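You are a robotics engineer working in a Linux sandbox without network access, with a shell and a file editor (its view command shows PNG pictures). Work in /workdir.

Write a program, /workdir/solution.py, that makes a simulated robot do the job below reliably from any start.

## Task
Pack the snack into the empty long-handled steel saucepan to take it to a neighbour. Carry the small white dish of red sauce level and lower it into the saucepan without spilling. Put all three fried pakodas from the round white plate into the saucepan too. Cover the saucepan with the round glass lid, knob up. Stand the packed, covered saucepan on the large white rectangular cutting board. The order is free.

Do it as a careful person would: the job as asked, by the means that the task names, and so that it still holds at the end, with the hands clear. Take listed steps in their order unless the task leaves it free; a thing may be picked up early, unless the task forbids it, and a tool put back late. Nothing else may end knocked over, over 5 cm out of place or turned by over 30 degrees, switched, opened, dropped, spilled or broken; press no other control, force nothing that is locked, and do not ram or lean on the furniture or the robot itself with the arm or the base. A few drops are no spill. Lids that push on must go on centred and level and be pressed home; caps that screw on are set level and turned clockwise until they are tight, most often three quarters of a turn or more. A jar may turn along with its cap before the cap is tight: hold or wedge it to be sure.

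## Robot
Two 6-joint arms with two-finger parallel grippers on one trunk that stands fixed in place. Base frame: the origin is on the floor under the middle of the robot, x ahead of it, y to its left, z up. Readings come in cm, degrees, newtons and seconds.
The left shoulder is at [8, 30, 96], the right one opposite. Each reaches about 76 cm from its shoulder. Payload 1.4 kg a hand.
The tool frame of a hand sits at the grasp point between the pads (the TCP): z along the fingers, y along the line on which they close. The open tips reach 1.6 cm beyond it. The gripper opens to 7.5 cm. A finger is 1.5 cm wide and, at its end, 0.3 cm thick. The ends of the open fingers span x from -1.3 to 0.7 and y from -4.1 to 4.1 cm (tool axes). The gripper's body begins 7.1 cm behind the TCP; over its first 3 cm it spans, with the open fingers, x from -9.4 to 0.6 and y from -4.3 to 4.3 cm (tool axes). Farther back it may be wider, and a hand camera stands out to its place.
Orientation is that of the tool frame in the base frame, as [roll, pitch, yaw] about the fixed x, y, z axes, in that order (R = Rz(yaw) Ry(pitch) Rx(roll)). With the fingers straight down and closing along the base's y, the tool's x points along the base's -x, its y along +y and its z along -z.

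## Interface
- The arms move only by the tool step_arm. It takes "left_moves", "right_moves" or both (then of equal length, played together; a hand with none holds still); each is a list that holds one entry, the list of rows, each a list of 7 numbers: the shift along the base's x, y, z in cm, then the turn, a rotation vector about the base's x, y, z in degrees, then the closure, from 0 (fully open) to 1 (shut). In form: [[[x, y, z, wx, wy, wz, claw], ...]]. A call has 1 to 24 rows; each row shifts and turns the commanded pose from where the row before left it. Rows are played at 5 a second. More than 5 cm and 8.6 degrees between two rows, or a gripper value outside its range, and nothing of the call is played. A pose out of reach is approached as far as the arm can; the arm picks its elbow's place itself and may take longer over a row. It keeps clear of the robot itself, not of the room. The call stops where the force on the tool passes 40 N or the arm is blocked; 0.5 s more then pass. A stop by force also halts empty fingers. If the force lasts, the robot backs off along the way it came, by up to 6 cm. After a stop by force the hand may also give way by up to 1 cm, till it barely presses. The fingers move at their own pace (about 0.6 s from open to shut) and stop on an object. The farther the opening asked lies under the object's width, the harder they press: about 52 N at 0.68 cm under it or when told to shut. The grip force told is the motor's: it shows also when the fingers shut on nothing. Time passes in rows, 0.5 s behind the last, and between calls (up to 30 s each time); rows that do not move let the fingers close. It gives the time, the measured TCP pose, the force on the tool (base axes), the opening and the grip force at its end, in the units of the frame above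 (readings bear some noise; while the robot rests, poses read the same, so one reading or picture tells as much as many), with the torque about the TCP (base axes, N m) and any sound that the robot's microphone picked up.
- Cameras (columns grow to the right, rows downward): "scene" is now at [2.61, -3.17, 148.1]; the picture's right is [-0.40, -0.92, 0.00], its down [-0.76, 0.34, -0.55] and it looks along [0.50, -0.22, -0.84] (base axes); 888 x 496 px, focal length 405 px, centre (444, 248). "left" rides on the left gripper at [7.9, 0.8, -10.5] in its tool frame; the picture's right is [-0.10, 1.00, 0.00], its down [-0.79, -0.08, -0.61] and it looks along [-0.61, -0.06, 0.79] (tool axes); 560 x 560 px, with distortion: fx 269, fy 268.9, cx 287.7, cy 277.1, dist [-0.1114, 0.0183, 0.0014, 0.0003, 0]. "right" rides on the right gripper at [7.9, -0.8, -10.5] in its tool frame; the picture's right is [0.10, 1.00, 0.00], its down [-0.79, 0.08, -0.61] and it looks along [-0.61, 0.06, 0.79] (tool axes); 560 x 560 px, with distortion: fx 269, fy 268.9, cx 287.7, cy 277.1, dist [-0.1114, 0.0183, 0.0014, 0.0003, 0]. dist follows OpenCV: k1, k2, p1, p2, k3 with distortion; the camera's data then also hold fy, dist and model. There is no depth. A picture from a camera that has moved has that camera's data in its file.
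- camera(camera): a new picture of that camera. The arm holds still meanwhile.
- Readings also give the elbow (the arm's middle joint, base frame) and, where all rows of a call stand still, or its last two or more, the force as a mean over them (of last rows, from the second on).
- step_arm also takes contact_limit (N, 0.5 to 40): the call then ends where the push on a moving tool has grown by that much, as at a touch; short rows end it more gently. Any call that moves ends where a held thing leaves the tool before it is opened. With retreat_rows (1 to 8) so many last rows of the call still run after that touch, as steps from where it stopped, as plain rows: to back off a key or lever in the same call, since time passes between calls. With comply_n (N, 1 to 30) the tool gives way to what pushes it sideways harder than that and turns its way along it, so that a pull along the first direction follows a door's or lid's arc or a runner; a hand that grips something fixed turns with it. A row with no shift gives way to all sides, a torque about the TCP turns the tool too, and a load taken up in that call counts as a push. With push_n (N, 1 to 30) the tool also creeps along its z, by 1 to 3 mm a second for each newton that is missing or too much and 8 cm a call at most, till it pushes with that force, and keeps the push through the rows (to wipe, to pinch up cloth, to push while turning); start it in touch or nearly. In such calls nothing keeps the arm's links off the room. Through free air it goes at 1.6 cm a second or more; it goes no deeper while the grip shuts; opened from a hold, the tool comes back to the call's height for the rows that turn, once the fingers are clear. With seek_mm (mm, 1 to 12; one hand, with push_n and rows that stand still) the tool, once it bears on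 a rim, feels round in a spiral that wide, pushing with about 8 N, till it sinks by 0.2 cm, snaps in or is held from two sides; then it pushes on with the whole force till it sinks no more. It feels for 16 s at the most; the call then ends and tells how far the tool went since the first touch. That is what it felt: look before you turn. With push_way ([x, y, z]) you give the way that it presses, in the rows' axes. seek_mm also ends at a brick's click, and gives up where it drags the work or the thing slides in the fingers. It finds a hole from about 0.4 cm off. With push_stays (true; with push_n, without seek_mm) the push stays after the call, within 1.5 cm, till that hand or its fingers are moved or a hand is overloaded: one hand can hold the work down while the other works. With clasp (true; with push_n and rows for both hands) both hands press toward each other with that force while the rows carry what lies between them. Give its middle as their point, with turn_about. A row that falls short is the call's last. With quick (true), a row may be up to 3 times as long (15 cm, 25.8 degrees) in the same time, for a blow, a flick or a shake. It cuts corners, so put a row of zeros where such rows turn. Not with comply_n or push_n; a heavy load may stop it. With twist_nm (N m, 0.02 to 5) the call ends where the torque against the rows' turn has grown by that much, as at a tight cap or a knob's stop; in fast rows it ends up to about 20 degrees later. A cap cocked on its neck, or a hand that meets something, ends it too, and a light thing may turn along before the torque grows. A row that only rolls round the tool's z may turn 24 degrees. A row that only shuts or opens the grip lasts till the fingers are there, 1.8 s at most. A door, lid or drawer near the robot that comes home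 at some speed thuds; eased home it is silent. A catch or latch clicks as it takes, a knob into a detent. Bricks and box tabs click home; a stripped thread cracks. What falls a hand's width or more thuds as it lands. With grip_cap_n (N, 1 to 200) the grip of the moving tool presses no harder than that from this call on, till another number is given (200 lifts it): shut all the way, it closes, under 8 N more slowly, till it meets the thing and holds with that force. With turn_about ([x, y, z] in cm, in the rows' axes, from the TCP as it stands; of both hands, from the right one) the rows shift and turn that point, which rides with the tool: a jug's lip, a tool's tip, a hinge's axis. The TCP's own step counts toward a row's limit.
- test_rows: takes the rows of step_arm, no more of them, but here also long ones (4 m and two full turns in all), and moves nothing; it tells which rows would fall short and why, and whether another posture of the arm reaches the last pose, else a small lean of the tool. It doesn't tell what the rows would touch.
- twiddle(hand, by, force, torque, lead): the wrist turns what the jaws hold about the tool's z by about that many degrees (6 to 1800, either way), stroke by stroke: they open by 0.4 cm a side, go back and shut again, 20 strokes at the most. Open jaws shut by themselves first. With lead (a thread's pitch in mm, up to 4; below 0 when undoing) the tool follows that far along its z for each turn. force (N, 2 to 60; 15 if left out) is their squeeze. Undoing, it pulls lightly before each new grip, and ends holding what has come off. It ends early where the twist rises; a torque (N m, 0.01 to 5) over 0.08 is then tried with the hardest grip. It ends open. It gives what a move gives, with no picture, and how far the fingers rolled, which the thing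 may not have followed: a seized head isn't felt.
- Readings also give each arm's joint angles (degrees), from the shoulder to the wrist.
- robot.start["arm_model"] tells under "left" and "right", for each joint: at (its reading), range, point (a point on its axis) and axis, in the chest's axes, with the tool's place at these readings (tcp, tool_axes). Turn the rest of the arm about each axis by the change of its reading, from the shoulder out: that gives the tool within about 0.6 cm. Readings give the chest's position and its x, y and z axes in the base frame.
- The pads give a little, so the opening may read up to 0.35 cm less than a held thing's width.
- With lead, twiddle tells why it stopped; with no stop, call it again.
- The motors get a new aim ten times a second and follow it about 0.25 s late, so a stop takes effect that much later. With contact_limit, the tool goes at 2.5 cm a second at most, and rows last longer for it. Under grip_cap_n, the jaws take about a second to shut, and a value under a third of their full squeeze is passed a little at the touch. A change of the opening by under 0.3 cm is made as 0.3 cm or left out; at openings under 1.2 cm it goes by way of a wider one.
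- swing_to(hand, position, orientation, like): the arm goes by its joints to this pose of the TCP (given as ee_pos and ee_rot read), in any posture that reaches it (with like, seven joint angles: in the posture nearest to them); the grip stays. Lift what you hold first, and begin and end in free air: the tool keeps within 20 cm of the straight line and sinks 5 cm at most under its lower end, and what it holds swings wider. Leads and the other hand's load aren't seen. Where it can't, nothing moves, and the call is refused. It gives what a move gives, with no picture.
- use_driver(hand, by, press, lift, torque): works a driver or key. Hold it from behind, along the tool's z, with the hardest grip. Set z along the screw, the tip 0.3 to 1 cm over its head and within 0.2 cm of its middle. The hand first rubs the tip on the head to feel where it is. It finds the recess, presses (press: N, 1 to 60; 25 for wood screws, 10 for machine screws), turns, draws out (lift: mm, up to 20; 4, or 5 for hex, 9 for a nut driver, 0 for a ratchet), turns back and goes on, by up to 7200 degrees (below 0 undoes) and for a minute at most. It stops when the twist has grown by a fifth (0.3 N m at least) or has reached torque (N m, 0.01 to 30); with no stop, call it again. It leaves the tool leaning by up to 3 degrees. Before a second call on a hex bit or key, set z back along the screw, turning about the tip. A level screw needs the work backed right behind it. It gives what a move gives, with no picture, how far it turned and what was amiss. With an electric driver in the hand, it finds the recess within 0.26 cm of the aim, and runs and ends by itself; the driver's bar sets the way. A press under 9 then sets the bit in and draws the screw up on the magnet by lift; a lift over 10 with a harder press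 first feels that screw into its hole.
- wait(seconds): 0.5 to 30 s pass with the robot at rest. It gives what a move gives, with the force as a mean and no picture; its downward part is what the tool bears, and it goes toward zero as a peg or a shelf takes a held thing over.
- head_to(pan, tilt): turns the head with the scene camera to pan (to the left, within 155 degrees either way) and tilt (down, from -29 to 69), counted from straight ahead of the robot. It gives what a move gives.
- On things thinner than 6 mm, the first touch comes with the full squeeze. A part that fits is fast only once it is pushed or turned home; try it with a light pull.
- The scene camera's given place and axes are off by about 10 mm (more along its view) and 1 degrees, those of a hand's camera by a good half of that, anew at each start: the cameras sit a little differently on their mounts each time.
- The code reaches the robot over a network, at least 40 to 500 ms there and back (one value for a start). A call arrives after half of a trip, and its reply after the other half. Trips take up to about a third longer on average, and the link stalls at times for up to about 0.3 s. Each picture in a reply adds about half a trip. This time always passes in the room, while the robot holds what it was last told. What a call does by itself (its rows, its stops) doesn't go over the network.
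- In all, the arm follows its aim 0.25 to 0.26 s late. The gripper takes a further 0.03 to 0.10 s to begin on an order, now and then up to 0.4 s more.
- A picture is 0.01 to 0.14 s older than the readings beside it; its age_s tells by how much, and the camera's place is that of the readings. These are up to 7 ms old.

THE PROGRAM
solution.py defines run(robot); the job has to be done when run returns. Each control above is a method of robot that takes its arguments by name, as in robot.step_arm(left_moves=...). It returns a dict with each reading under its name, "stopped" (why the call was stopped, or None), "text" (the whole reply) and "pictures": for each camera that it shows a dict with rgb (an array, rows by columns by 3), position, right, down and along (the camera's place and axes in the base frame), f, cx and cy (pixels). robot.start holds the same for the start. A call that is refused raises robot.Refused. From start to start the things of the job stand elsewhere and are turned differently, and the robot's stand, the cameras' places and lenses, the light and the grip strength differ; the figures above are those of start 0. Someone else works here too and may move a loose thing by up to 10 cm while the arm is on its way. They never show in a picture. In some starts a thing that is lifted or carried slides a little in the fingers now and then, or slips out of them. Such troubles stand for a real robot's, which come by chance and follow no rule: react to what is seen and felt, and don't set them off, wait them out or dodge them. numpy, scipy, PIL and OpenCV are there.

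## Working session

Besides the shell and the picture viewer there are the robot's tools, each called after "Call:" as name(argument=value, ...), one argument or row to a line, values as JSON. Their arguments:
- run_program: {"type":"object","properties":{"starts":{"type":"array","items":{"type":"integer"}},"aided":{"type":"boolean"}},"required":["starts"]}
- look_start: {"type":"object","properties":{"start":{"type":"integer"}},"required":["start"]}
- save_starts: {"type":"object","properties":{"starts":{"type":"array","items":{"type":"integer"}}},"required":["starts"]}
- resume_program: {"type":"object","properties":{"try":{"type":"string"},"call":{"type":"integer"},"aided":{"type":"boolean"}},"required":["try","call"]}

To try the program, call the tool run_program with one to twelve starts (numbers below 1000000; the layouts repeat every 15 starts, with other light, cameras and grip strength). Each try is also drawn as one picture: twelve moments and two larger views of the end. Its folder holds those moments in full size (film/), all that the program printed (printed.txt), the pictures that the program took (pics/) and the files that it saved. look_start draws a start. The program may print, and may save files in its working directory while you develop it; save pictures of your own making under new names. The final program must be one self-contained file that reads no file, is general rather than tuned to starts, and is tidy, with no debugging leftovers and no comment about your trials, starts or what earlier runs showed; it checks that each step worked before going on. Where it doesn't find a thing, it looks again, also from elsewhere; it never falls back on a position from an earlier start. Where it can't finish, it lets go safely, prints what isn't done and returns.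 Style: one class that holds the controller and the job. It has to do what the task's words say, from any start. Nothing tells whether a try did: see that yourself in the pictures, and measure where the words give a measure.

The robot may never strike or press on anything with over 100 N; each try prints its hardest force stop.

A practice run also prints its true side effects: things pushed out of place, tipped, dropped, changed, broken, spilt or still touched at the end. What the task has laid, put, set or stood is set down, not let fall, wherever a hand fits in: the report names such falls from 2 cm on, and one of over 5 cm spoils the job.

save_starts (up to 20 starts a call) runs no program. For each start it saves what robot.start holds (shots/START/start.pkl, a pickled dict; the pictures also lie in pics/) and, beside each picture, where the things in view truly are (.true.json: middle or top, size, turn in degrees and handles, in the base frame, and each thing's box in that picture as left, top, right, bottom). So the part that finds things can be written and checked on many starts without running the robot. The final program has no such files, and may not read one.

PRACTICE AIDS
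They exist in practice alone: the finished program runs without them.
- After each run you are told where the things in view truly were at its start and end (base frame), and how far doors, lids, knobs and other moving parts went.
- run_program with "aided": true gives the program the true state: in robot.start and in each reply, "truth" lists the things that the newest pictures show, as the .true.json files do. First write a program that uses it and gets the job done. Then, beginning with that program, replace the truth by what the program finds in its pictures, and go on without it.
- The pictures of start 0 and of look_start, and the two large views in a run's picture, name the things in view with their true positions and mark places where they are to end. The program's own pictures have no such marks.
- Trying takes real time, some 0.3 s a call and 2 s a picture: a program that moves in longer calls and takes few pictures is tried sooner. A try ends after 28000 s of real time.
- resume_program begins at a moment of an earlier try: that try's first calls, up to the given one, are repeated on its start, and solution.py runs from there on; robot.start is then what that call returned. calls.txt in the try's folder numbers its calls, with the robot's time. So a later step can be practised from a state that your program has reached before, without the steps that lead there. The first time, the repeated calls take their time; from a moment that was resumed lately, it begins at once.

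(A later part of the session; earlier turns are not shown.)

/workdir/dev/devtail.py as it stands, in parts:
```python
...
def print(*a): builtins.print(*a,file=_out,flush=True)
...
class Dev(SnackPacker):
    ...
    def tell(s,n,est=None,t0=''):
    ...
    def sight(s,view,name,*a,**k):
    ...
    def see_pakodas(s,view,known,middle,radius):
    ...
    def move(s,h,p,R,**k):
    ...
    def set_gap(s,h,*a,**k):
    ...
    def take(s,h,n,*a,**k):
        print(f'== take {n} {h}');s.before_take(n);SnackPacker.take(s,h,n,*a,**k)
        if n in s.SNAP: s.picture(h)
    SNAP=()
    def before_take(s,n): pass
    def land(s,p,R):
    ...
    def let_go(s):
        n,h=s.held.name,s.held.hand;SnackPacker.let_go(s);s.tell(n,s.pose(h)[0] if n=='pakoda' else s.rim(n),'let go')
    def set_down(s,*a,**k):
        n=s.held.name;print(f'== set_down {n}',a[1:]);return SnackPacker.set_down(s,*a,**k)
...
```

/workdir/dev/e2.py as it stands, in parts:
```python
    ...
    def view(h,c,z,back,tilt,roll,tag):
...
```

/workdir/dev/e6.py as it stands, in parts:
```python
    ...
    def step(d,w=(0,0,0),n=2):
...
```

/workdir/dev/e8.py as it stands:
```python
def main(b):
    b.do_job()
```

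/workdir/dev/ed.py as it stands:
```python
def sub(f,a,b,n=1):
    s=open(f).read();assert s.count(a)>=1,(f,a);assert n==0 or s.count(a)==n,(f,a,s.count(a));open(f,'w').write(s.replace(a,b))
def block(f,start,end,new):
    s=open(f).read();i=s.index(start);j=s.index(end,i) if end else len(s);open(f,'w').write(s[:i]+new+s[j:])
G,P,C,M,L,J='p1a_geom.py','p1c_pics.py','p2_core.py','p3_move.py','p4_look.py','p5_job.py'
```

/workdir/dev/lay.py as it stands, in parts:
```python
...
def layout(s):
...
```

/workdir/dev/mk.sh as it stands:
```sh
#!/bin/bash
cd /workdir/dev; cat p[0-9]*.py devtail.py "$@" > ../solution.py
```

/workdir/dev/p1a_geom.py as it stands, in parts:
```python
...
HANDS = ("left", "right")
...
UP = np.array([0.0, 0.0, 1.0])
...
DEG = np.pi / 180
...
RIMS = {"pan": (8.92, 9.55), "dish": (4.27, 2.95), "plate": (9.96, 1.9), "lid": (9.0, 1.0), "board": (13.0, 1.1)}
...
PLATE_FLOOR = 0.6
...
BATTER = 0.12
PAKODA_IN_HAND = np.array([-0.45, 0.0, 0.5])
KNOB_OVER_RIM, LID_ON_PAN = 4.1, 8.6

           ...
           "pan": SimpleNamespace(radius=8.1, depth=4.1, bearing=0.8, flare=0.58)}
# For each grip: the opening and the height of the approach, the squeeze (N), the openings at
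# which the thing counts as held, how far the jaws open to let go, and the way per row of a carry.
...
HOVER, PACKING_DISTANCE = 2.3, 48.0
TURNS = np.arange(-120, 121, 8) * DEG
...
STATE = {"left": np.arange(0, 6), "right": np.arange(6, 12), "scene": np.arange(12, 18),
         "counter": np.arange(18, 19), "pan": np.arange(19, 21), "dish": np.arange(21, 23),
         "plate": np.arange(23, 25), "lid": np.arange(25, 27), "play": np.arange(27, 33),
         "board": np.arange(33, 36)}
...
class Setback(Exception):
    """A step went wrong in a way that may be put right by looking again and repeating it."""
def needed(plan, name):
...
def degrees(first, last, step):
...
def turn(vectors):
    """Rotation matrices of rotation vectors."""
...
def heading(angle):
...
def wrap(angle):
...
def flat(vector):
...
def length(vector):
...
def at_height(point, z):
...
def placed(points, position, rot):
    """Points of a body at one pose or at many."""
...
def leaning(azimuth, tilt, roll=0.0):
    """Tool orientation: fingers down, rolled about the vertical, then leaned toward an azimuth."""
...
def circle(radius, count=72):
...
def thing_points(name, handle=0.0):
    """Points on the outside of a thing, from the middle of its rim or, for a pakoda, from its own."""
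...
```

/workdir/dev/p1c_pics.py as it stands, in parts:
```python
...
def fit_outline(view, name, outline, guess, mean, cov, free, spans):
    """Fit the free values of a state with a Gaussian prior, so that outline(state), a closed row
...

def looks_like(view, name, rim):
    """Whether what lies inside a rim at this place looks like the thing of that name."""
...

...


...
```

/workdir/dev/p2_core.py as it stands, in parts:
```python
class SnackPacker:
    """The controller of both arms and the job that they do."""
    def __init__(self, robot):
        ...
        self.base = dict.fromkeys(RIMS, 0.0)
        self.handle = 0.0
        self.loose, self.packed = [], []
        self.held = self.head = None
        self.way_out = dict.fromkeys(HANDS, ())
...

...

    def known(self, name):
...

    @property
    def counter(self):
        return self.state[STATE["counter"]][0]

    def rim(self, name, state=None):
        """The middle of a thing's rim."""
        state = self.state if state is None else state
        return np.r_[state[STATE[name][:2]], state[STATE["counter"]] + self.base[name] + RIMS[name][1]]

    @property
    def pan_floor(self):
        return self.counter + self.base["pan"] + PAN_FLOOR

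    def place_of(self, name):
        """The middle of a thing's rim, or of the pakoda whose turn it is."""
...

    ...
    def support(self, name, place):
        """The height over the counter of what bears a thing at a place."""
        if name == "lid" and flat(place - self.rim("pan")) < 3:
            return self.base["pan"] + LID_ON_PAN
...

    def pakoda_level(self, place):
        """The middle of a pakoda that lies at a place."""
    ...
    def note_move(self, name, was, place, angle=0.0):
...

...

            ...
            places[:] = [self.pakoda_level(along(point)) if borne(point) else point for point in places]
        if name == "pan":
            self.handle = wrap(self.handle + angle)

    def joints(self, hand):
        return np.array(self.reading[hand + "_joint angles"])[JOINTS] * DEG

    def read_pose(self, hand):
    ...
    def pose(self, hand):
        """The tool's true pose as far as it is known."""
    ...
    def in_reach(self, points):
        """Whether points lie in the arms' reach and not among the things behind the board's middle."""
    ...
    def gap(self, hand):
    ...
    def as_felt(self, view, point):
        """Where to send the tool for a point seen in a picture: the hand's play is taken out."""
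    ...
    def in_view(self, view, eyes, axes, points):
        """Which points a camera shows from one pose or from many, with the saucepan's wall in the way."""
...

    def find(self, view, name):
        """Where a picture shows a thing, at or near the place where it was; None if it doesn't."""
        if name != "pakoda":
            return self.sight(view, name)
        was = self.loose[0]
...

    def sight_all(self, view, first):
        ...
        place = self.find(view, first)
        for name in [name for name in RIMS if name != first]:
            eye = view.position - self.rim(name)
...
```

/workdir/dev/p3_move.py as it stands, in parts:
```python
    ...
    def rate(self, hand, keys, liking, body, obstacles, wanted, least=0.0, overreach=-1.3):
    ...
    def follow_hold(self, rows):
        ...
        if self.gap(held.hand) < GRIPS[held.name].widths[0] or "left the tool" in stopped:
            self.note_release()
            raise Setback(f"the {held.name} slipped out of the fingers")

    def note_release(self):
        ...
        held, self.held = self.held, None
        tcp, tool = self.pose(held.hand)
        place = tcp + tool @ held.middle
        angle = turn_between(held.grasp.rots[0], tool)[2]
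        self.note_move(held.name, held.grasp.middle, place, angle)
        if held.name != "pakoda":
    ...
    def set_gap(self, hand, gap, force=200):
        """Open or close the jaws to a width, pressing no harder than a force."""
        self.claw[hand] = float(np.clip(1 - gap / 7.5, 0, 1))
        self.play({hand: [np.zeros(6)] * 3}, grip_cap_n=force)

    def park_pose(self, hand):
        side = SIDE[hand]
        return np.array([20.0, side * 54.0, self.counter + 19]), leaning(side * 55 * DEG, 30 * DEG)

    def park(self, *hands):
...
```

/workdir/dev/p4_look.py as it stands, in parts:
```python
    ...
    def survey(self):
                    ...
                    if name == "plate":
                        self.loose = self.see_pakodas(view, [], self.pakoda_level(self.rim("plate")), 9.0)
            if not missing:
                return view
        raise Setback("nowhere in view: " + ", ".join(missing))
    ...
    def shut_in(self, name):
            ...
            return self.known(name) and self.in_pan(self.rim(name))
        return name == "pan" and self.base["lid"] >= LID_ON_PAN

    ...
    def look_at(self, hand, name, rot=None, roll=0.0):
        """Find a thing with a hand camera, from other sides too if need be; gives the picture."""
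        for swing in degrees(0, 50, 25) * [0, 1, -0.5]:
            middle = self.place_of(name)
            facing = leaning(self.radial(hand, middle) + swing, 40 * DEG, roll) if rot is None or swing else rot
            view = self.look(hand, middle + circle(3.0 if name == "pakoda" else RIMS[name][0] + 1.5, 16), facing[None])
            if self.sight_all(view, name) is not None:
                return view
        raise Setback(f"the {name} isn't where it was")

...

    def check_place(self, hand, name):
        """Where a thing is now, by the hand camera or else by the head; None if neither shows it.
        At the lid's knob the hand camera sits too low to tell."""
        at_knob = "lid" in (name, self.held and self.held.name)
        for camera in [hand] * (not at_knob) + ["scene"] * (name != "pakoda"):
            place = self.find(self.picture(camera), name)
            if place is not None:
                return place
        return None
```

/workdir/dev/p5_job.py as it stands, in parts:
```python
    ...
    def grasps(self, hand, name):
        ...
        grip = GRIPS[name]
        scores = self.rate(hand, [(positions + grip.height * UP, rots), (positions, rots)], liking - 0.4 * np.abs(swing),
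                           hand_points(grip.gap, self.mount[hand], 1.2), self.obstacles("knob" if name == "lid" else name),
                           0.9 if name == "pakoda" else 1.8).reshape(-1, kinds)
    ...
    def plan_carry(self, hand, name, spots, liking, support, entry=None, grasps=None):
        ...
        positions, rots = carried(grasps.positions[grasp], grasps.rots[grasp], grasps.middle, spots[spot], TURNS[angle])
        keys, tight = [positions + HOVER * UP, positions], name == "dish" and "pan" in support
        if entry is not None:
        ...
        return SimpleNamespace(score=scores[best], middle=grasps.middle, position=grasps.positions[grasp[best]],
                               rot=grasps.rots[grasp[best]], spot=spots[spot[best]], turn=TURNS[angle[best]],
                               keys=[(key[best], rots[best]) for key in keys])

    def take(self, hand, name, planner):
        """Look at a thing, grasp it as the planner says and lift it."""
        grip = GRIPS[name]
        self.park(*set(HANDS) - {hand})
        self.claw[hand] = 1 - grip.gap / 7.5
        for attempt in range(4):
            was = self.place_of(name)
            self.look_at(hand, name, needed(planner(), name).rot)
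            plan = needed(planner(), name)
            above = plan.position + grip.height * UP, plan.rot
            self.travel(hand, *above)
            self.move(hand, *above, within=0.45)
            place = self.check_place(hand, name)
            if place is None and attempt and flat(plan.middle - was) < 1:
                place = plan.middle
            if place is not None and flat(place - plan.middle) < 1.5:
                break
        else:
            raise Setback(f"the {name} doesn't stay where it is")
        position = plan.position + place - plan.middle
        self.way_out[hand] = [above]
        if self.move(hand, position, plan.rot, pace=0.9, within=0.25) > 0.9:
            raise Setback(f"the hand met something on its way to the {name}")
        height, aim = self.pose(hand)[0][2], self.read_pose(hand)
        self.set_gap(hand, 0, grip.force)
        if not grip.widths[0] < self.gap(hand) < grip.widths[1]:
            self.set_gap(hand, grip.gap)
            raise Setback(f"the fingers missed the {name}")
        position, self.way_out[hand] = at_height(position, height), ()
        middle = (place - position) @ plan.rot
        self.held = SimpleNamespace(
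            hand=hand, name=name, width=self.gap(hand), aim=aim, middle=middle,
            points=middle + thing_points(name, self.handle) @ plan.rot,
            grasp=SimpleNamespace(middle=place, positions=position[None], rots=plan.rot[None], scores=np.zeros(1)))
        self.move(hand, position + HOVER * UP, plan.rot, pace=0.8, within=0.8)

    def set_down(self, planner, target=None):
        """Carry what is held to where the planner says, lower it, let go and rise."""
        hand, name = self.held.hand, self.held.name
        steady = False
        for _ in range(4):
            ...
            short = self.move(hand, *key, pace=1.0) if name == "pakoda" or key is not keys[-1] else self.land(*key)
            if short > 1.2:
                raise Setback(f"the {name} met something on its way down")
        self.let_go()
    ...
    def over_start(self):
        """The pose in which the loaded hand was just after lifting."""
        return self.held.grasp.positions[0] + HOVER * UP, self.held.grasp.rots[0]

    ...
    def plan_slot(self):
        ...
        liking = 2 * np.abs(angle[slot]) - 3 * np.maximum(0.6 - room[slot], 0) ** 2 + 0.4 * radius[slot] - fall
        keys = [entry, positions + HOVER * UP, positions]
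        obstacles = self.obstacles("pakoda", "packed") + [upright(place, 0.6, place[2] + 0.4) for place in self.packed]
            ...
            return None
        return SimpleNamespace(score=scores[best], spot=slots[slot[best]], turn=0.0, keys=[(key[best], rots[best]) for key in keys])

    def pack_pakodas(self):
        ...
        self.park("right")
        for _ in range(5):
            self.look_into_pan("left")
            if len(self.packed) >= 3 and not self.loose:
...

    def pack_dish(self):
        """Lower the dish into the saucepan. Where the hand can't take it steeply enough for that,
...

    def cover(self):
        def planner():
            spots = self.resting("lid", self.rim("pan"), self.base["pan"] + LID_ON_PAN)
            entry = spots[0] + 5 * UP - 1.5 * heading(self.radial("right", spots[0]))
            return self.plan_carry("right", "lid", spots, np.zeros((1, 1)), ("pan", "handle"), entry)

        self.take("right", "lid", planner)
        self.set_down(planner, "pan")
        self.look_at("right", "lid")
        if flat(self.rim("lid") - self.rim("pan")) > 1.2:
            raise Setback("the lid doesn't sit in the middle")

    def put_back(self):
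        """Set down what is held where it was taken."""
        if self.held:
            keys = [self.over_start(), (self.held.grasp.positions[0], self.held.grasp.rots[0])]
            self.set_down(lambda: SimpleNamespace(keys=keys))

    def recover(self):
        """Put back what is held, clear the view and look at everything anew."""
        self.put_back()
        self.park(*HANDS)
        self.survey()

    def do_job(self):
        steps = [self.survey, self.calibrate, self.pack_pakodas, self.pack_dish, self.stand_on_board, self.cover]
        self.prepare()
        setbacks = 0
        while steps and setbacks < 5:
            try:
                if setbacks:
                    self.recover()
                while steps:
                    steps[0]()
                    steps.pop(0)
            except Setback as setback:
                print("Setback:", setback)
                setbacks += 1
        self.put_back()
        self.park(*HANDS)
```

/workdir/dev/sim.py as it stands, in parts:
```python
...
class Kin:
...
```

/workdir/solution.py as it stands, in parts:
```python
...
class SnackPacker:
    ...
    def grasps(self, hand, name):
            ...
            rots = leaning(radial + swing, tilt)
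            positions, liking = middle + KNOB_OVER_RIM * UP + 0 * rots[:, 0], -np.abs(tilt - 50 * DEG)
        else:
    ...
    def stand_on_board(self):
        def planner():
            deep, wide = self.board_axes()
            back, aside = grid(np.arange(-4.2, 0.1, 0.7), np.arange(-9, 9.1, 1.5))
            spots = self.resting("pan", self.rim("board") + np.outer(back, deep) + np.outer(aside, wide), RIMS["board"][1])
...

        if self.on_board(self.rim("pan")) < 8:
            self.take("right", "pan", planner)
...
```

```bash
cd /workdir/dev; mkdir -p bak2; cp p[0-9]*.py devtail.py bak2/; cat > x1.py <<'E'
from ed import *
# constants
sub(G,'PAKODA_IN_HAND = np.array([-0.45, 0.0, 0.5])\nKNOB_OVER_RIM, LID_ON_PAN = 4.1, 8.6',
 'PAKODA_IN_HAND = np.array([0.03, 0.0, 0.6])\nPAKODAS = 3\nKNOB_OVER_RIM, GLASS_RADIUS, LID_ON_PAN = 4.1, 7.9, 8.6\n'
 '# A lid that misses its seat rides up on that side: by this many centimetres per radian of tilt.\nMISS_PER_TILT = 9.7')
block(G,'# For each grip: the opening','TURNS = ','''# For each grip: the opening and the height of the approach, the squeeze (N), the openings at which
# the thing counts as held, how far the jaws open to let go, the way per row of a carry, the height
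# of the first lift, how far the thing may slide in the fingers, and the room it wants round it.
GRIPS = {"dish": SimpleNamespace(gap=2.2, height=2.8, force=60, widths=(0.1, 0.9), parting=1.3, pace=1.3,
                                 hover=2.3, slide=1.2, room=1.0),
         "pan": SimpleNamespace(gap=4.0, height=5.7, force=60, widths=(0.4, 1.4), parting=2.6, pace=1.3,
                                hover=4.0, slide=3.4, room=2.5),
         "lid": SimpleNamespace(gap=7.0, height=3.0, force=60, widths=(3.3, 4.5), parting=2.8, pace=2.0,
                                hover=2.0, slide=2.0, room=1.0),
         "pakoda": SimpleNamespace(gap=5.4, height=3.5, force=3, widths=(1.9, 4.6), parting=0.8, pace=2.5,
                                   hover=2.5, slide=1.4)}
PACKING_DISTANCE = 48.0
MOST_SETBACKS = 16
''')
sub(P,'def looks_like(view','''def fit_lid(view, seat):
    """How the lid lies on the saucepan, from both edges of its steel band: the first three values
    of the fit are its shift from the seat, the other two its tilt about x and y."""
    band = np.vstack([circle(RIMS["lid"][0], 60), circle(GLASS_RADIUS, 60)[::-1] + 0.1 * UP])
    cov = np.diag(np.square([2, 2, 0.6, 10 * DEG, 10 * DEG]))

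    def outline(state):
        return (placed(band, seat + state[:3], turn(np.r_[state[3:], 0])) - view.position) @ view.axes.T

    guesses = [np.r_[miss * way[:2], rise, tilt * DEG * np.cross(way, UP)[:2]] for way in circle(1, 8)
               for miss, rise, tilt in ((0.4, 0, 0), (1.1, 0.4, 6), (1.6, 0.4, 9), (2.4, 0.6, 14), (3.5, 0.7, 0))]
    fits = [fit_outline(view, "lid", outline, guess, np.zeros(5), cov, range(5), (10, 6, 4, 3)) for guess in guesses]
    return max(fits, key=lambda fit: fit.support)


def looks_like(view''')
# core
sub(C,'''        self.handle = 0.0
        self.loose, self.packed = [], []
''','''        self.handle, self.lid_tilt = 0.0, np.zeros(3)
        self.loose, self.packed, self.lookalikes, self.delivered = [], [], None, 0
''')
sub(C,'''    def place_of(self''','''    @property
    def covered(self):
        return self.base["lid"] > LID_ON_PAN - 1

    def lid_seat(self):
        return self.resting("lid", self.rim("pan"), self.base["pan"] + LID_ON_PAN)[0]

    def as_it_lies(self, name, positions, rots):
        """Tool poses meant for a level thing, tipped along with it."""
        tipped, middle = turn(self.lid_tilt * (name == "lid")), self.place_of(name)
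        return middle + (positions - middle) @ tipped.T, tipped @ rots

    def place_of(self''')
sub(C,'''if name == "lid" and flat(place - self.rim("pan")) < 3:''','''if name == "lid" and flat(place - self.rim("pan")) < 5:''')
sub(C,'''        if name == "pan":
            self.handle = wrap(self.handle + angle)
''','''        if name == "pan":
            self.handle = wrap(self.handle + angle)
        if name == "lid":
            self.lid_tilt = np.zeros(3)
''')
sub(C,'''    def find(self, view, name):
        """Where a picture shows a thing, at or near the place where it was; None if it doesn't."""
        if name != "pakoda":
''','''    def see_loose(self, view):
        """Find the pakodas on the plate and, while some are missing, those that lie astray. What
        looked like a pakoda elsewhere at the very first look is left alone."""
        plate = self.pakoda_level(self.rim("plate"))
        self.loose = self.see_pakodas(view, [], plate, 9.0)
        around = self.see_pakodas(view, [], plate - PLATE_FLOOR * UP, 36.0)
        if self.lookalikes is None:
            self.lookalikes = [place for place in around if flat(place - plate) > RIMS["plate"][0] + 1]
        for place in around:
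            if (len(self.loose) + len(self.packed) < PAKODAS and self.in_reach(place)
                    and flat(place - self.rim("pan")) > RIMS["pan"][0]
                    and self.in_view(view, view.position, view.axes, place[None]).all()
                    and all(flat(place - other) > 3 for other in self.lookalikes + self.loose)):
                self.loose.append(self.pakoda_level(place))

    def sight_cover(self, view):
        """Find how the lid lies on the saucepan. Its tilt tells where the saucepan is beneath it."""
        fit = fit_lid(view, self.lid_seat())
        if fit.support < 0.5:
            return None
        place, (rise, *tilt) = self.as_felt(view, self.lid_seat() + fit.state[:3]), fit.state[2:]
        self.state[STATE["lid"]], self.base["lid"] = place[:2], self.base["pan"] + LID_ON_PAN + max(rise, 0)
        self.lid_tilt = np.r_[tilt, 0] * (length(tilt) > 3.2 * DEG)
        if self.lid_tilt.any():
            miss = np.cross(UP, self.lid_tilt) * max(MISS_PER_TILT, 1 / length(tilt))
            self.state[STATE["pan"]] = (place - miss)[:2]
        return self.rim("lid")

    def find(self, view, name):
        """Where a picture shows a thing, at or near the place where it was; None if it doesn't."""
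        if name == "lid" and self.covered and view.camera in HANDS:
            return self.sight_cover(view)
        if name != "pakoda":
''')
sub(C,'''for name in [name for name in RIMS if name != first]:''','''for name in [name for name in RIMS if name != first and not (self.covered and name in ("pan", "lid"))]:''')
# move
sub(M,'''            self.note_release()
            raise Setback''','''            tcp, tool = self.pose(held.hand)
            self.way_out[held.hand] = self.way_out[held.hand] or [(tcp + 3 * UP, tool)]
            self.note_release()
            raise Setback''')
sub(M,'''        self.claw[hand] = float(np.clip(1 - gap / 7.5, 0, 1))
        self.play({hand: [np.zeros(6)] * 3}, grip_cap_n=force)
''','''        self.claw[hand] = float(np.clip(1 - gap / 7.5, 0, 1))
        for _ in range(4):
            before = self.gap(hand)
            self.play({hand: [np.zeros(6)] * 3}, grip_cap_n=force)
            if force > 8 or abs(self.gap(hand) - before) < 0.06:
                break
''')
# look
sub(L,'''                        self.loose = self.see_pakodas(view, [], self.pakoda_level(self.rim("plate")), 9.0)
            if not missing:
''','''                        plate_view = view
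            if not missing:
                self.see_loose(plate_view)
''')
sub(L,'''        return name == "pan" and self.base["lid"] >= LID_ON_PAN''','''        return name == "pan" and self.covered''')
sub(L,'''        for swing in degrees(0, 50, 25) * [0, 1, -0.5]:
            middle = self.place_of(name)
''','''        for swing in (0, 25 * DEG, -25 * DEG):
            middle = self.place_of(name)
''')
sub(L,'''            if self.sight_all(view, name) is not None:
                return view
''','''            place = self.sight_all(view, name)
            if place is not None and name == "pan" and flat(place - middle) > 3.5:
                break
            if place is not None:
                return view
''')
block(L,'    def check_place(',None,'''    def check_place(self, hand, name):
        """Where a thing is now, by the hand camera or else by the head; None if neither shows it.
        At the lid's knob the hand camera sits too low to tell. The head is the coarser one, so
        only a clear move counts."""
        was = self.place_of(name)
        if "lid" not in (name, self.held and self.held.name):
            place = self.find(self.picture(hand), name)
            if place is not None or name == "pakoda":
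                return place
        before = self.state.copy(), self.cov.copy(), dict(self.base), self.lid_tilt
        place = self.find(self.picture("scene"), name)
        if place is not None and flat(place - was) < (3.0 if self.covered and name == "lid" else 1.5):
            (self.state, self.cov, self.base, self.lid_tilt), place = before, was
        return place

''')
# job
sub(J,'''        scores = self.rate(hand, [(positions + grip.height * UP, rots), (positions, rots)], liking - 0.4 * np.abs(swing),
''','''        places, poses = self.as_it_lies(name, positions, rots)
        scores = self.rate(hand, [(places + grip.height * UP, poses), (places, poses)], liking - 0.4 * np.abs(swing),
''')
sub(J,'keys, tight = [positions + HOVER * UP, positions]','keys, tight = [positions + GRIPS[name].hover * UP, positions]')
sub(J,'''rot=grasps.rots[grasp[best]], spot=spots[spot[best]], turn=TURNS[angle[best]],''','''rot=grasps.rots[grasp[best]], spot=spots[spot[best]],''')
block(J,'    def take(self','    def set_down(','''    def take(self, hand, name, planner):
        """Look at a thing, grasp it as the planner says and lift it."""
        grip = GRIPS[name]
        self.park(*set(HANDS) - {hand})
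        self.claw[hand] = 1 - grip.gap / 7.5
        for attempt in range(4):
            was = self.place_of(name)
            self.look_at(hand, name, needed(planner(), name).rot)
            plan = needed(planner(), name)
            position, rot = self.as_it_lies(name, plan.position, plan.rot)
            above = position + grip.height * UP, rot
            self.travel(hand, *above)
            self.move(hand, *above, within=0.45)
            place = self.check_place(hand, name)
            if place is None and attempt and flat(plan.middle - was) < 1:
                place = plan.middle
            if place is not None and flat(place - plan.middle) < 1.5:
                break
        else:
            raise Setback(f"the {name} doesn't stay where it is")
        position = position + place - plan.middle
        self.way_out[hand] = [above]
        if self.move(hand, position, rot, pace=0.9, within=0.25) > 0.9:
            raise Setback(f"the hand met something on its way to the {name}")
        middle, aim = (place - at_height(position, self.pose(hand)[0][2])) @ rot, self.read_pose(hand)
        self.set_gap(hand, 0, grip.force)
        if not grip.widths[0] < self.gap(hand) < grip.widths[1]:
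            self.set_gap(hand, grip.gap)
            raise Setback(f"the fingers missed the {name}")
        grasp = SimpleNamespace(middle=place, positions=(place - plan.rot @ middle)[None], rots=plan.rot[None],
                                scores=np.zeros(1))
        self.held = SimpleNamespace(hand=hand, name=name, width=self.gap(hand), aim=aim, middle=middle, grasp=grasp,
                                    points=middle + thing_points(name, self.handle) @ plan.rot)
        self.way_out[hand] = ()
        self.lift()

    def lift(self):
        """Raise what is held clear of its support."""
        self.move(self.held.hand, *self.over_start(), pace=0.8, within=0.8)

''')
sub(J,'''            if short > 1.2:
''','''            if short > GRIPS[name].slide:
''')
sub(J,'''        return self.held.grasp.positions[0] + HOVER * UP, self.held.grasp.rots[0]''','''        return self.held.grasp.positions[0] + GRIPS[self.held.name].hover * UP, self.held.grasp.rots[0]''')
sub(J,'keys = [entry, positions + HOVER * UP, positions]','keys = [entry, positions + GRIPS["pakoda"].hover * UP, positions]')
sub(J,'''SimpleNamespace(score=scores[best], spot=slots[slot[best]], turn=0.0, keys=[(key[best], rots[best]) for key in keys])''','''SimpleNamespace(keys=[(key[best], rots[best]) for key in keys])''')
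block(J,'''        for _ in range(5):
            self.look_into_pan("left")''','    def pack_dish','''        for _ in range(PAKODAS + 2):
            self.look_into_pan("left")
            counts = len(self.packed), self.delivered
            if min(counts) >= PAKODAS:
                return
            if not self.loose:
                self.see_loose(self.look_at("left", "plate"))
            if not self.loose and max(counts) >= PAKODAS:
                return
            if not self.loose:
                raise Setback("a pakoda is missing")
            self.loose.sort(key=lambda place: self.distance("left", place))
            slot = needed(self.plan_slot(), "pakoda")
            self.take("left", "pakoda", planner)
            self.set_down(self.plan_slot, "pan")
            self.delivered += 1
        raise Setback("the pakodas aren't all in the saucepan")

''')
block(J,'    def cover(self):',None,'''    def cover(self):
        """Lay the lid on the saucepan; lift and shift it again until it lies level in its seat."""
        def planner():
            seat = self.lid_seat()
            radial = self.radial("right", seat)
            beside = 0 if self.covered else 3 * heading(radial) + 10 * heading(radial + np.pi / 2)
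            return self.plan_carry("right", "lid", seat[None], np.zeros((1, 1)), ("pan", "handle"), seat + 4 * UP - beside)

        if not self.covered:
            position, rot = needed(planner(), "lid").keys[-1]
            self.travel("right", position + 5 * UP - 3 * heading(self.radial("right", position)), rot)
            self.sight(self.picture("right"), "pan")
        for _ in range(5):
            if self.covered:
                self.look_at("right", "lid")
                if not self.lid_tilt.any() and flat(self.rim("lid") - self.rim("pan")) < 1.6:
                    return
            target = None if self.covered else "pan"
            self.take("right", "lid", planner)
            self.set_down(planner, target)
        raise Setback("the lid doesn't lie in its seat")

    def put_back(self):
        """Set down what is held where it was taken."""
        if self.held:
            hand, grasp = self.held.hand, self.held.grasp
            self.travel(hand, *self.over_start())
            self.move(hand, *self.over_start(), pace=1.0, within=0.4)
            self.way_out[hand] = [self.over_start()]
            self.land(grasp.positions[0], grasp.rots[0])
            self.let_go()

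    def put_down_here(self):
        """Lower what is held straight onto whatever lies below it."""
        if self.held:
            tcp, tool = self.pose(self.held.hand)
            lowest = placed(self.held.points, tcp, tool)[:, 2].min()
            floor = self.counter + self.support(self.held.name, tcp + tool @ self.held.middle)
            self.way_out[self.held.hand] = [(tcp, tool)]
            self.land(tcp - (lowest - floor) * UP, tool)
            self.let_go()

    def recover(self):
        """Put back what is held, clear the view and look at everything anew."""
        self.put_back()
        self.park(*HANDS)
        self.survey()

    def attempt(self, step, *arguments):
        """Do a step and tell whether it worked."""
        try:
            step(*arguments)
            return True
        except (Setback, self.robot.Refused) as setback:
            print("Setback:", setback)
            return False

    def do_job(self):
        steps = [(self.prepare, "readying the hands"), (self.survey, "finding the things"),
                 (self.calibrate, "measuring the arms"), (self.pack_pakodas, "putting the pakodas into the saucepan"),
                 (self.pack_dish, "lowering the dish into the saucepan"),
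                 (self.stand_on_board, "standing the saucepan on the board"), (self.cover, "covering the saucepan")]
        setbacks, in_order = 0, True
        while steps and setbacks < MOST_SETBACKS:
            if in_order or not self.known("board"):
                in_order = self.attempt(steps[0][0])
                steps = steps[in_order:]
            else:
                in_order = self.attempt(self.recover)
            setbacks += not in_order
        self.attempt(self.put_back)
        self.attempt(self.put_down_here)
        for hand in self.mount:
            self.attempt(self.park, hand)
        print("Not done: " + "; ".join(label for _, label in steps) if steps else "The job is done.")
''')
E
python3 x1.py && python3 - <<'E'
from ed import *
D='devtail.py'
sub(D,"""        if n in s.SNAP: s.picture(h)
    SNAP=()
""","""    def lift(s):
        h,n=s.held.hand,s.held.name
        if n!='pakoda': s.picture(h)
        SnackPacker.lift(s)
        if n!='pakoda': s.picture(h)
        if n=='pan': s.picture('scene')
    def sight_cover(s,view):
        r=SnackPacker.sight_cover(s,view);print('   COVER',r,'tilt',s.lid_tilt/DEG,'base',s.base['lid']-s.base['pan'],'off',s.rim('lid')-s.rim('pan'));s.tell('lid',s.rim('lid'));s.tell('pan',s.rim('pan'));return r
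""")
E
grep -n HOVER p[0-9]*.py; cat sim.py
```

```text
# kinematic stand-in for the robot: checks the planning on all layouts
exec(open('off.py').read())
import lay,time,traceback
START=pickle.load(open('../shots/0/start.pkl','rb'));MOUNT=V.load(10)['mount'];PIC=V.load(10)['log'][0]['pic']
class Kin:
    def __init__(s):
        s.start=START;s.r={k:v for k,v in START.items() if k!='pictures'};s.t=0;s.calls=0
    def step_arm(s,**kw):
        b=s.b;s.calls+=1
        for h in HANDS:
            if h+'_moves' not in kw: continue
            p,R=b.read_pose(h);q=b.joints(h);rows=np.array(kw[h+'_moves'][0])
            assert length(rows[:,:3]).max()<=5 and length(rows[:,3:6]).max()<=8.6
            for row in rows:
                p=p+row[:3];R=turn(row[3:6]*DEG)@R;q,miss=inverse(b.arm[h],p,R,q)
                if miss>.3: s.log.append(f'MISS{miss:.1f}')
                s.elbow=min(s.elbow,q[2]/DEG)
            p,R=forward(b.arm[h],q)[:2];J=np.zeros(7);J[JOINTS]=q/DEG;g=7.5*(1-rows[-1,6])
            s.r={**s.r,h+'_ee_pos':p,h+'_ee_rot':Rotation.from_matrix(R).as_euler('xyz',degrees=True),h+'_joint angles':J,h+'_finger_gap':g if g>0 else s.width,'stopped':None}
        s.t+=len(rows)*.2+.9
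        return s.r
    def head_to(s,**k): return s.r
class Sim(SnackPacker):
    def __init__(s,l,off=None):
        r=Kin();SnackPacker.__init__(s,r);r.b=s;r.log=[];r.elbow=180;s.mount=MOUNT
        for h in HANDS:
            v=read_picture(PIC);v.hidden=cv2.dilate(MOUNT[h].masks[max(MOUNT[h].masks)],np.ones((15,15)))>0;MOUNT[h].view=v
            if off is not None: s.state[STATE[h]]=off
        for n in ('pan','dish','plate','lid','board'): s.state[STATE[n][:2]]=l[n];s.forget(n,.3)
        s.handle=l['handle']*DEG;s.loose=[s.pakoda_level(p) for p in l['pakodas']]
    def calibrate_mount(s,h): return True
    def prepare(s):
        s.move_both({h:(at_height(s.pose(h)[0],102),s.pose(h)[1]) for h in HANDS});s.move_both({h:s.park_pose(h) for h in HANDS})
    def survey(s): pass
    def handle_in(s,v): return s.handle
    def picture(s,c): return None
    def find(s,v,n): return s.place_of(n)
    def sight(s,v,n,**k): return s.place_of(n)
    def sight_all(s,v,n): return s.place_of(n)
    def see_pakodas(s,v,known,*a): return known
    def land(s,p,R): s.move(s.held.hand,p,R);return 0
    def recover(s): raise RuntimeError('setback')
    def travel(s,h,p,R):
        try: SnackPacker.travel(s,h,p,R)
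        except Setback:
            a,A=s.pose(h);print('TRAVEL',a,np.array(posture(s.arm[h],a,A))/[1,DEG,DEG,DEG],p,np.array(posture(s.arm[h],p,R))/[1,DEG,DEG,DEG],s.spare(h,a,A),s.spare(h,p,R),length(turn_between(A,R))/DEG,traceback.extract_stack()[-2].name);raise
    def look(s,h,pts,rots):
        SnackPacker.look(s,h,pts,rots);p,R=s.pose(h);m=s.mount[h];e=p+R@m.position;d=e-pts.mean(0)
        if VERB: s.robot.log.append(f'(see {s.in_view(m.view,e,m.axes@R.T,pts).mean():.2f} el{np.degrees(np.arctan2(d[2],flat(d))):.0f} d{length(d):.0f})')
    def take(s,h,n,planner):
        s.robot.width={'dish':.3,'pan':.7,'lid':3.9,'pakoda':3.3}[n];SnackPacker.take(s,h,n,planner)
        g=s.held.grasp;R=g.rots[0];p=g.positions[0]
        if n!='pakoda': s.robot.log.append(f'\n   {n} th{np.degrees(np.arccos(-R[2,2])):.0f} sw{wrap(bearing(R[:,2])-s.radial(h,p))/DEG:.0f} sp{s.spare(h,p,R):.1f}')
    def set_down(s,planner,target=None):
        h,n=s.held.hand,s.held.name;pl=planner()
        if pl is not None:
            P=np.array([k[0] for k in pl.keys])[None];R=np.array([k[1] for k in pl.keys])[None];P,R=between(P,R,5)
            room=clearance(placed(hand_points(s.gap(h)+GRIPS[n].parting,s.mount[h],.6),P,R),s.obstacles('floors','counter',*s.parts(n))).min()
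            d=pl.spot-s.rim('pan');w=f'r{flat(d):.1f}@{wrap(bearing(d)-s.radial(h,s.rim("pan")))/DEG:.0f}' if target=='pan' else f'{pl.spot[:2].round(1)} d{s.distance("left" if target!="board" else h,pl.spot):.1f} hd{wrap(s.handle+pl.turn)/DEG:.0f}'
            s.robot.log.append(('\n   pak' if n=='pakoda' else '')+f'-> {w} room{room:.1f} sp{s.spare(h,P,R).min():.1f} sc{pl.score:.1f}')
        SnackPacker.set_down(s,planner,target)
VERB='v' in sys.argv
LID={1:[44.5,-49.5]}
if __name__=='__main__':
  for k in eval(sys.argv[1]):
    l=lay.layout(k);b=Sim(l);t=time.time()
    try: b.do_job()
    except RuntimeError: pass
    except Exception: traceback.print_exc()
    print(k,f'd{flat(l["pan"]-[8,30]):.1f} hd{l["handle"]} T{b.robot.t:.0f} calls{b.robot.calls} elbow{b.robot.elbow:.0f} cpu{time.time()-t:.0f}',*b.robot.log)
```

```bash
cd /workdir/dev; python3 - <<'E'
from ed import *
S='sim.py'
sub(S,"s.move_both({h:(at_height(s.pose(h)[0],102),s.pose(h)[1]) for h in HANDS});","s.move_both({h:(at_height(s.pose(h)[0],103),leaning(s.radial(h,s.pose(h)[0]),25*DEG)) for h in HANDS});")
sub(S,"    def head_to(s,**k): return s.r","    def head_to(s,**k): return s.r\n    class Refused(Exception): pass")
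sub(S,"    def handle_in(s,v)","    def see_loose(s,v): pass\n    def handle_in(s,v)")
sub(S,"pl=planner()\n        if pl is not None:","pl=planner()\n        if pl is not None and n!='pakoda':")
sub(S," hd{wrap(s.handle+pl.turn)/DEG:.0f}","")
E
nproc; for k in 0,1,2,3 4,5,6,7 8,9,10,11 12,13,14; do python3 sim.py "[$k]" > /tmp/sim_$k.txt 2>&1 & done; wait; cat /tmp/sim_0,* /tmp/sim_4,* /tmp/sim_8,* /tmp/sim_12,* | grep -v "job is done" | grep -E "^[0-9]|lid|Setback|Error|TRAVEL|MISS" | cut -c1-150
```

```text
2
0 d52.7 hd172.0 T304 calls120 elbow43 cpu127 
   lid th61 sw0 sp0.8 -> r0.0@-0 room3.3 sp0.9 sc0.0
1 d59.5 hd-175.0 T312 calls122 elbow42 cpu112 
   lid th61 sw0 sp1.1 -> r0.0@0 room3.3 sp1.3 sc-0.0
2 d50.1 hd-101.0 T277 calls108 elbow20 cpu95 
   lid th61 sw0 sp5.0 -> r0.0@-3 room3.3 sp-1.0 sc-4.9
3 d52.3 hd-163.0 T305 calls120 elbow43 cpu65 
   lid th61 sw-10 sp0.8 -> r0.0@-0 room3.3 sp1.2 sc-0.0
4 d52.5 hd0.0 T279 calls108 elbow42 cpu124 
   lid th61 sw-40 sp0.9 -> r0.0@6 room3.3 sp0.9 sc-0.0
5 d52.4 hd0.0 T301 calls119 elbow41 cpu117 
   lid th61 sw-40 sp2.2 -> r0.0@1 room3.3 sp1.5 sc-0.1
6 d52.5 hd0.0 T303 calls120 elbow42 cpu105 
   lid th61 sw0 sp1.6 -> r0.0@6 room3.3 sp3.4 sc0.0
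7 d55.9 hd0.0 T303 calls120 elbow42 cpu62 
   lid th61 sw0 sp1.9 -> r0.0@0 room3.3 sp1.2 sc-0.0
8 d52.4 hd0.0 T302 calls119 elbow41 cpu126 
   lid th61 sw0 sp1.4 -> r0.0@1 room3.3 sp0.8 sc0.0
9 d54.7 hd178.0 T302 calls120 elbow43 cpu116 
   lid th61 sw-30 sp1.1 -> r0.0@-0 room3.3 sp1.2 sc-0.0
10 d49.2 hd0.0 T304 calls120 elbow41 cpu106 
   lid th61 sw0 sp6.2 -> r0.0@-4 room3.3 sp0.9 sc-0.0
11 d46.3 hd0.0 T300 calls119 elbow43 cpu62 
   lid th61 sw0 sp1.8 -> r0.0@-8 room3.3 sp0.9 sc0.0
12 d53.0 hd-168.0 T302 calls120 elbow42 cpu118 
   lid th61 sw0 sp2.0 -> r0.0@0 room3.3 sp1.5 sc0.0
13 d51.2 hd176.0 T300 calls119 elbow42 cpu115 
   lid th61 sw-30 sp1.6 -> r0.0@-2 room3.3 sp1.2 sc-0.0
14 d52.1 hd150.0 T303 calls119 elbow41 cpu109 
   lid th61 sw-40 sp2.6 -> r0.0@-2 room3.3 sp0.7 sc-0.0
```

```bash
cd /workdir/dev; grep -A7 -E "^2 d|^0 d" /tmp/sim_0,1,2,3.txt | cut -c1-170; python3 -c "
import lay;print(lay.layout(2));print(lay.layout(0))"
```

```text
0 d52.7 hd172.0 T304 calls120 elbow43 cpu127 
   pan th50 sw17 sp10.6 -> [45.1  0. ] d47.7 room3.5 sp4.7 sc-0.3 
   dish th42 sw-5 sp2.3 -> [51.5 21.3] d44.3 room2.8 sp10.5 sc0.0 
   dish th28 sw25 sp8.3 -> r3.1@75 room0.4 sp2.6 sc-0.9 
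   pan th50 sw-26 sp9.1 -> [ 69.2 -29.6] d61.2 room3.5 sp1.3 sc-0.5 
   lid th61 sw0 sp0.8 -> r0.0@-0 room3.3 sp0.9 sc0.0
The job is done.
1 d59.5 hd-175.0 T312 calls122 elbow42 cpu112 
--
2 d50.1 hd-101.0 T277 calls108 elbow20 cpu95 
   dish th45 sw-4 sp0.9 -> [56.5 26.3] d48.6 room2.7 sp10.5 sc0.0 
   dish th31 sw-23 sp5.8 -> r3.1@-65 room0.4 sp1.6 sc-1.2 
   pan th56 sw-15 sp9.6 -> [ 72.8 -26.1] d64.9 room3.5 sp0.7 sc-7.7 
   lid th61 sw0 sp5.0 -> r0.0@-3 room3.3 sp-1.0 sc-4.9
The job is done.
3 d52.3 hd-163.0 T305 calls120 elbow43 cpu65 
   pan th50 sw17 sp9.9 -> [43.7 -2. ] d47.9 room3.5 sp10.4 sc-0.2 
{'pan': array([50.08371466,  2.84750562]), 'handle': -101.0, 'dish': array([67.,  9.]), 'plate': array([56.5, 26.3]), 'lid': array([ 51. , -45.1]), 'board': array([ 77. , -20.1]), 'byaw': -90.0, 'pakodas': array([[54. , 30.3, 88.9],
       [54. , 22.3, 88.8],
       [60.5, 26.3, 88.9]])}
{'pan': array([45.41922497, -7.15513674]), 'handle': 172.0, 'dish': array([62.,  4.]), 'plate': array([51.5, 21.3]), 'lid': array([ 45.6, -46.4]), 'board': array([ 72. , -25.1]), 'byaw': -90.0, 'pakodas': array([[49. , 25.3, 88.9],
       [49. , 17.3, 88.8],
       [55.5, 21.3, 88.9]])}
```

```bash
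cd /workdir/dev; python3 - <<'E'
from ed import *
sub(J,'''            positions, liking = middle + KNOB_OVER_RIM * UP + 0 * rots[:, 0], -np.abs(tilt - 50 * DEG)''','''            positions, liking = middle + KNOB_OVER_RIM * UP - 0.4 * rots[:, :, 2], -np.abs(tilt - 50 * DEG)''')
sub(J,'np.arange(-4.2, 0.1, 0.7)','np.arange(-4.8, 0.1, 0.6)')
sub(J,'self.on_board(self.rim("pan")) < 8:','self.on_board(self.rim("pan")) < 7.4:',2)
E
python3 sim.py "[2]" 2>&1 | cut -c1-150 & python3 sim.py "[0]" 2>&1 | cut -c1-150; wait; ./mk.sh e8.py; python3 -m py_compile ../solution.py
```

```text
The job is done.
2 d50.1 hd-101.0 T277 calls108 elbow26 cpu39 
   dish th45 sw-4 sp0.9 -> [56.5 26.3] d48.6 room2.7 sp10.5 sc0.0 
   dish th31 sw-23 sp5.8 -> r3.1@-65 room0.4 sp1.6 sc-1.2 
   pan th56 sw-15 sp9.6 -> [ 72.8 -26.1] d64.9 room3.5 sp0.7 sc-7.7 
   lid th61 sw0 sp4.7 -> r0.0@-3 room3.5 sp-0.8 sc-3.8
The job is done.
0 d52.7 hd172.0 T304 calls120 elbow43 cpu47 
   pan th50 sw17 sp10.6 -> [45.1  0. ] d47.7 room3.5 sp4.7 sc-0.3 
   dish th42 sw-5 sp2.3 -> [51.5 21.3] d44.3 room2.8 sp10.5 sc0.0 
   dish th28 sw25 sp8.3 -> r3.1@75 room0.4 sp2.6 sc-0.9 
   pan th50 sw-26 sp9.1 -> [ 69.  -29.6] d61.0 room3.5 sp1.5 sc-0.4 
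   lid th61 sw0 sp0.6 -> r0.0@-0 room3.5 sp1.2 sc0.0
```

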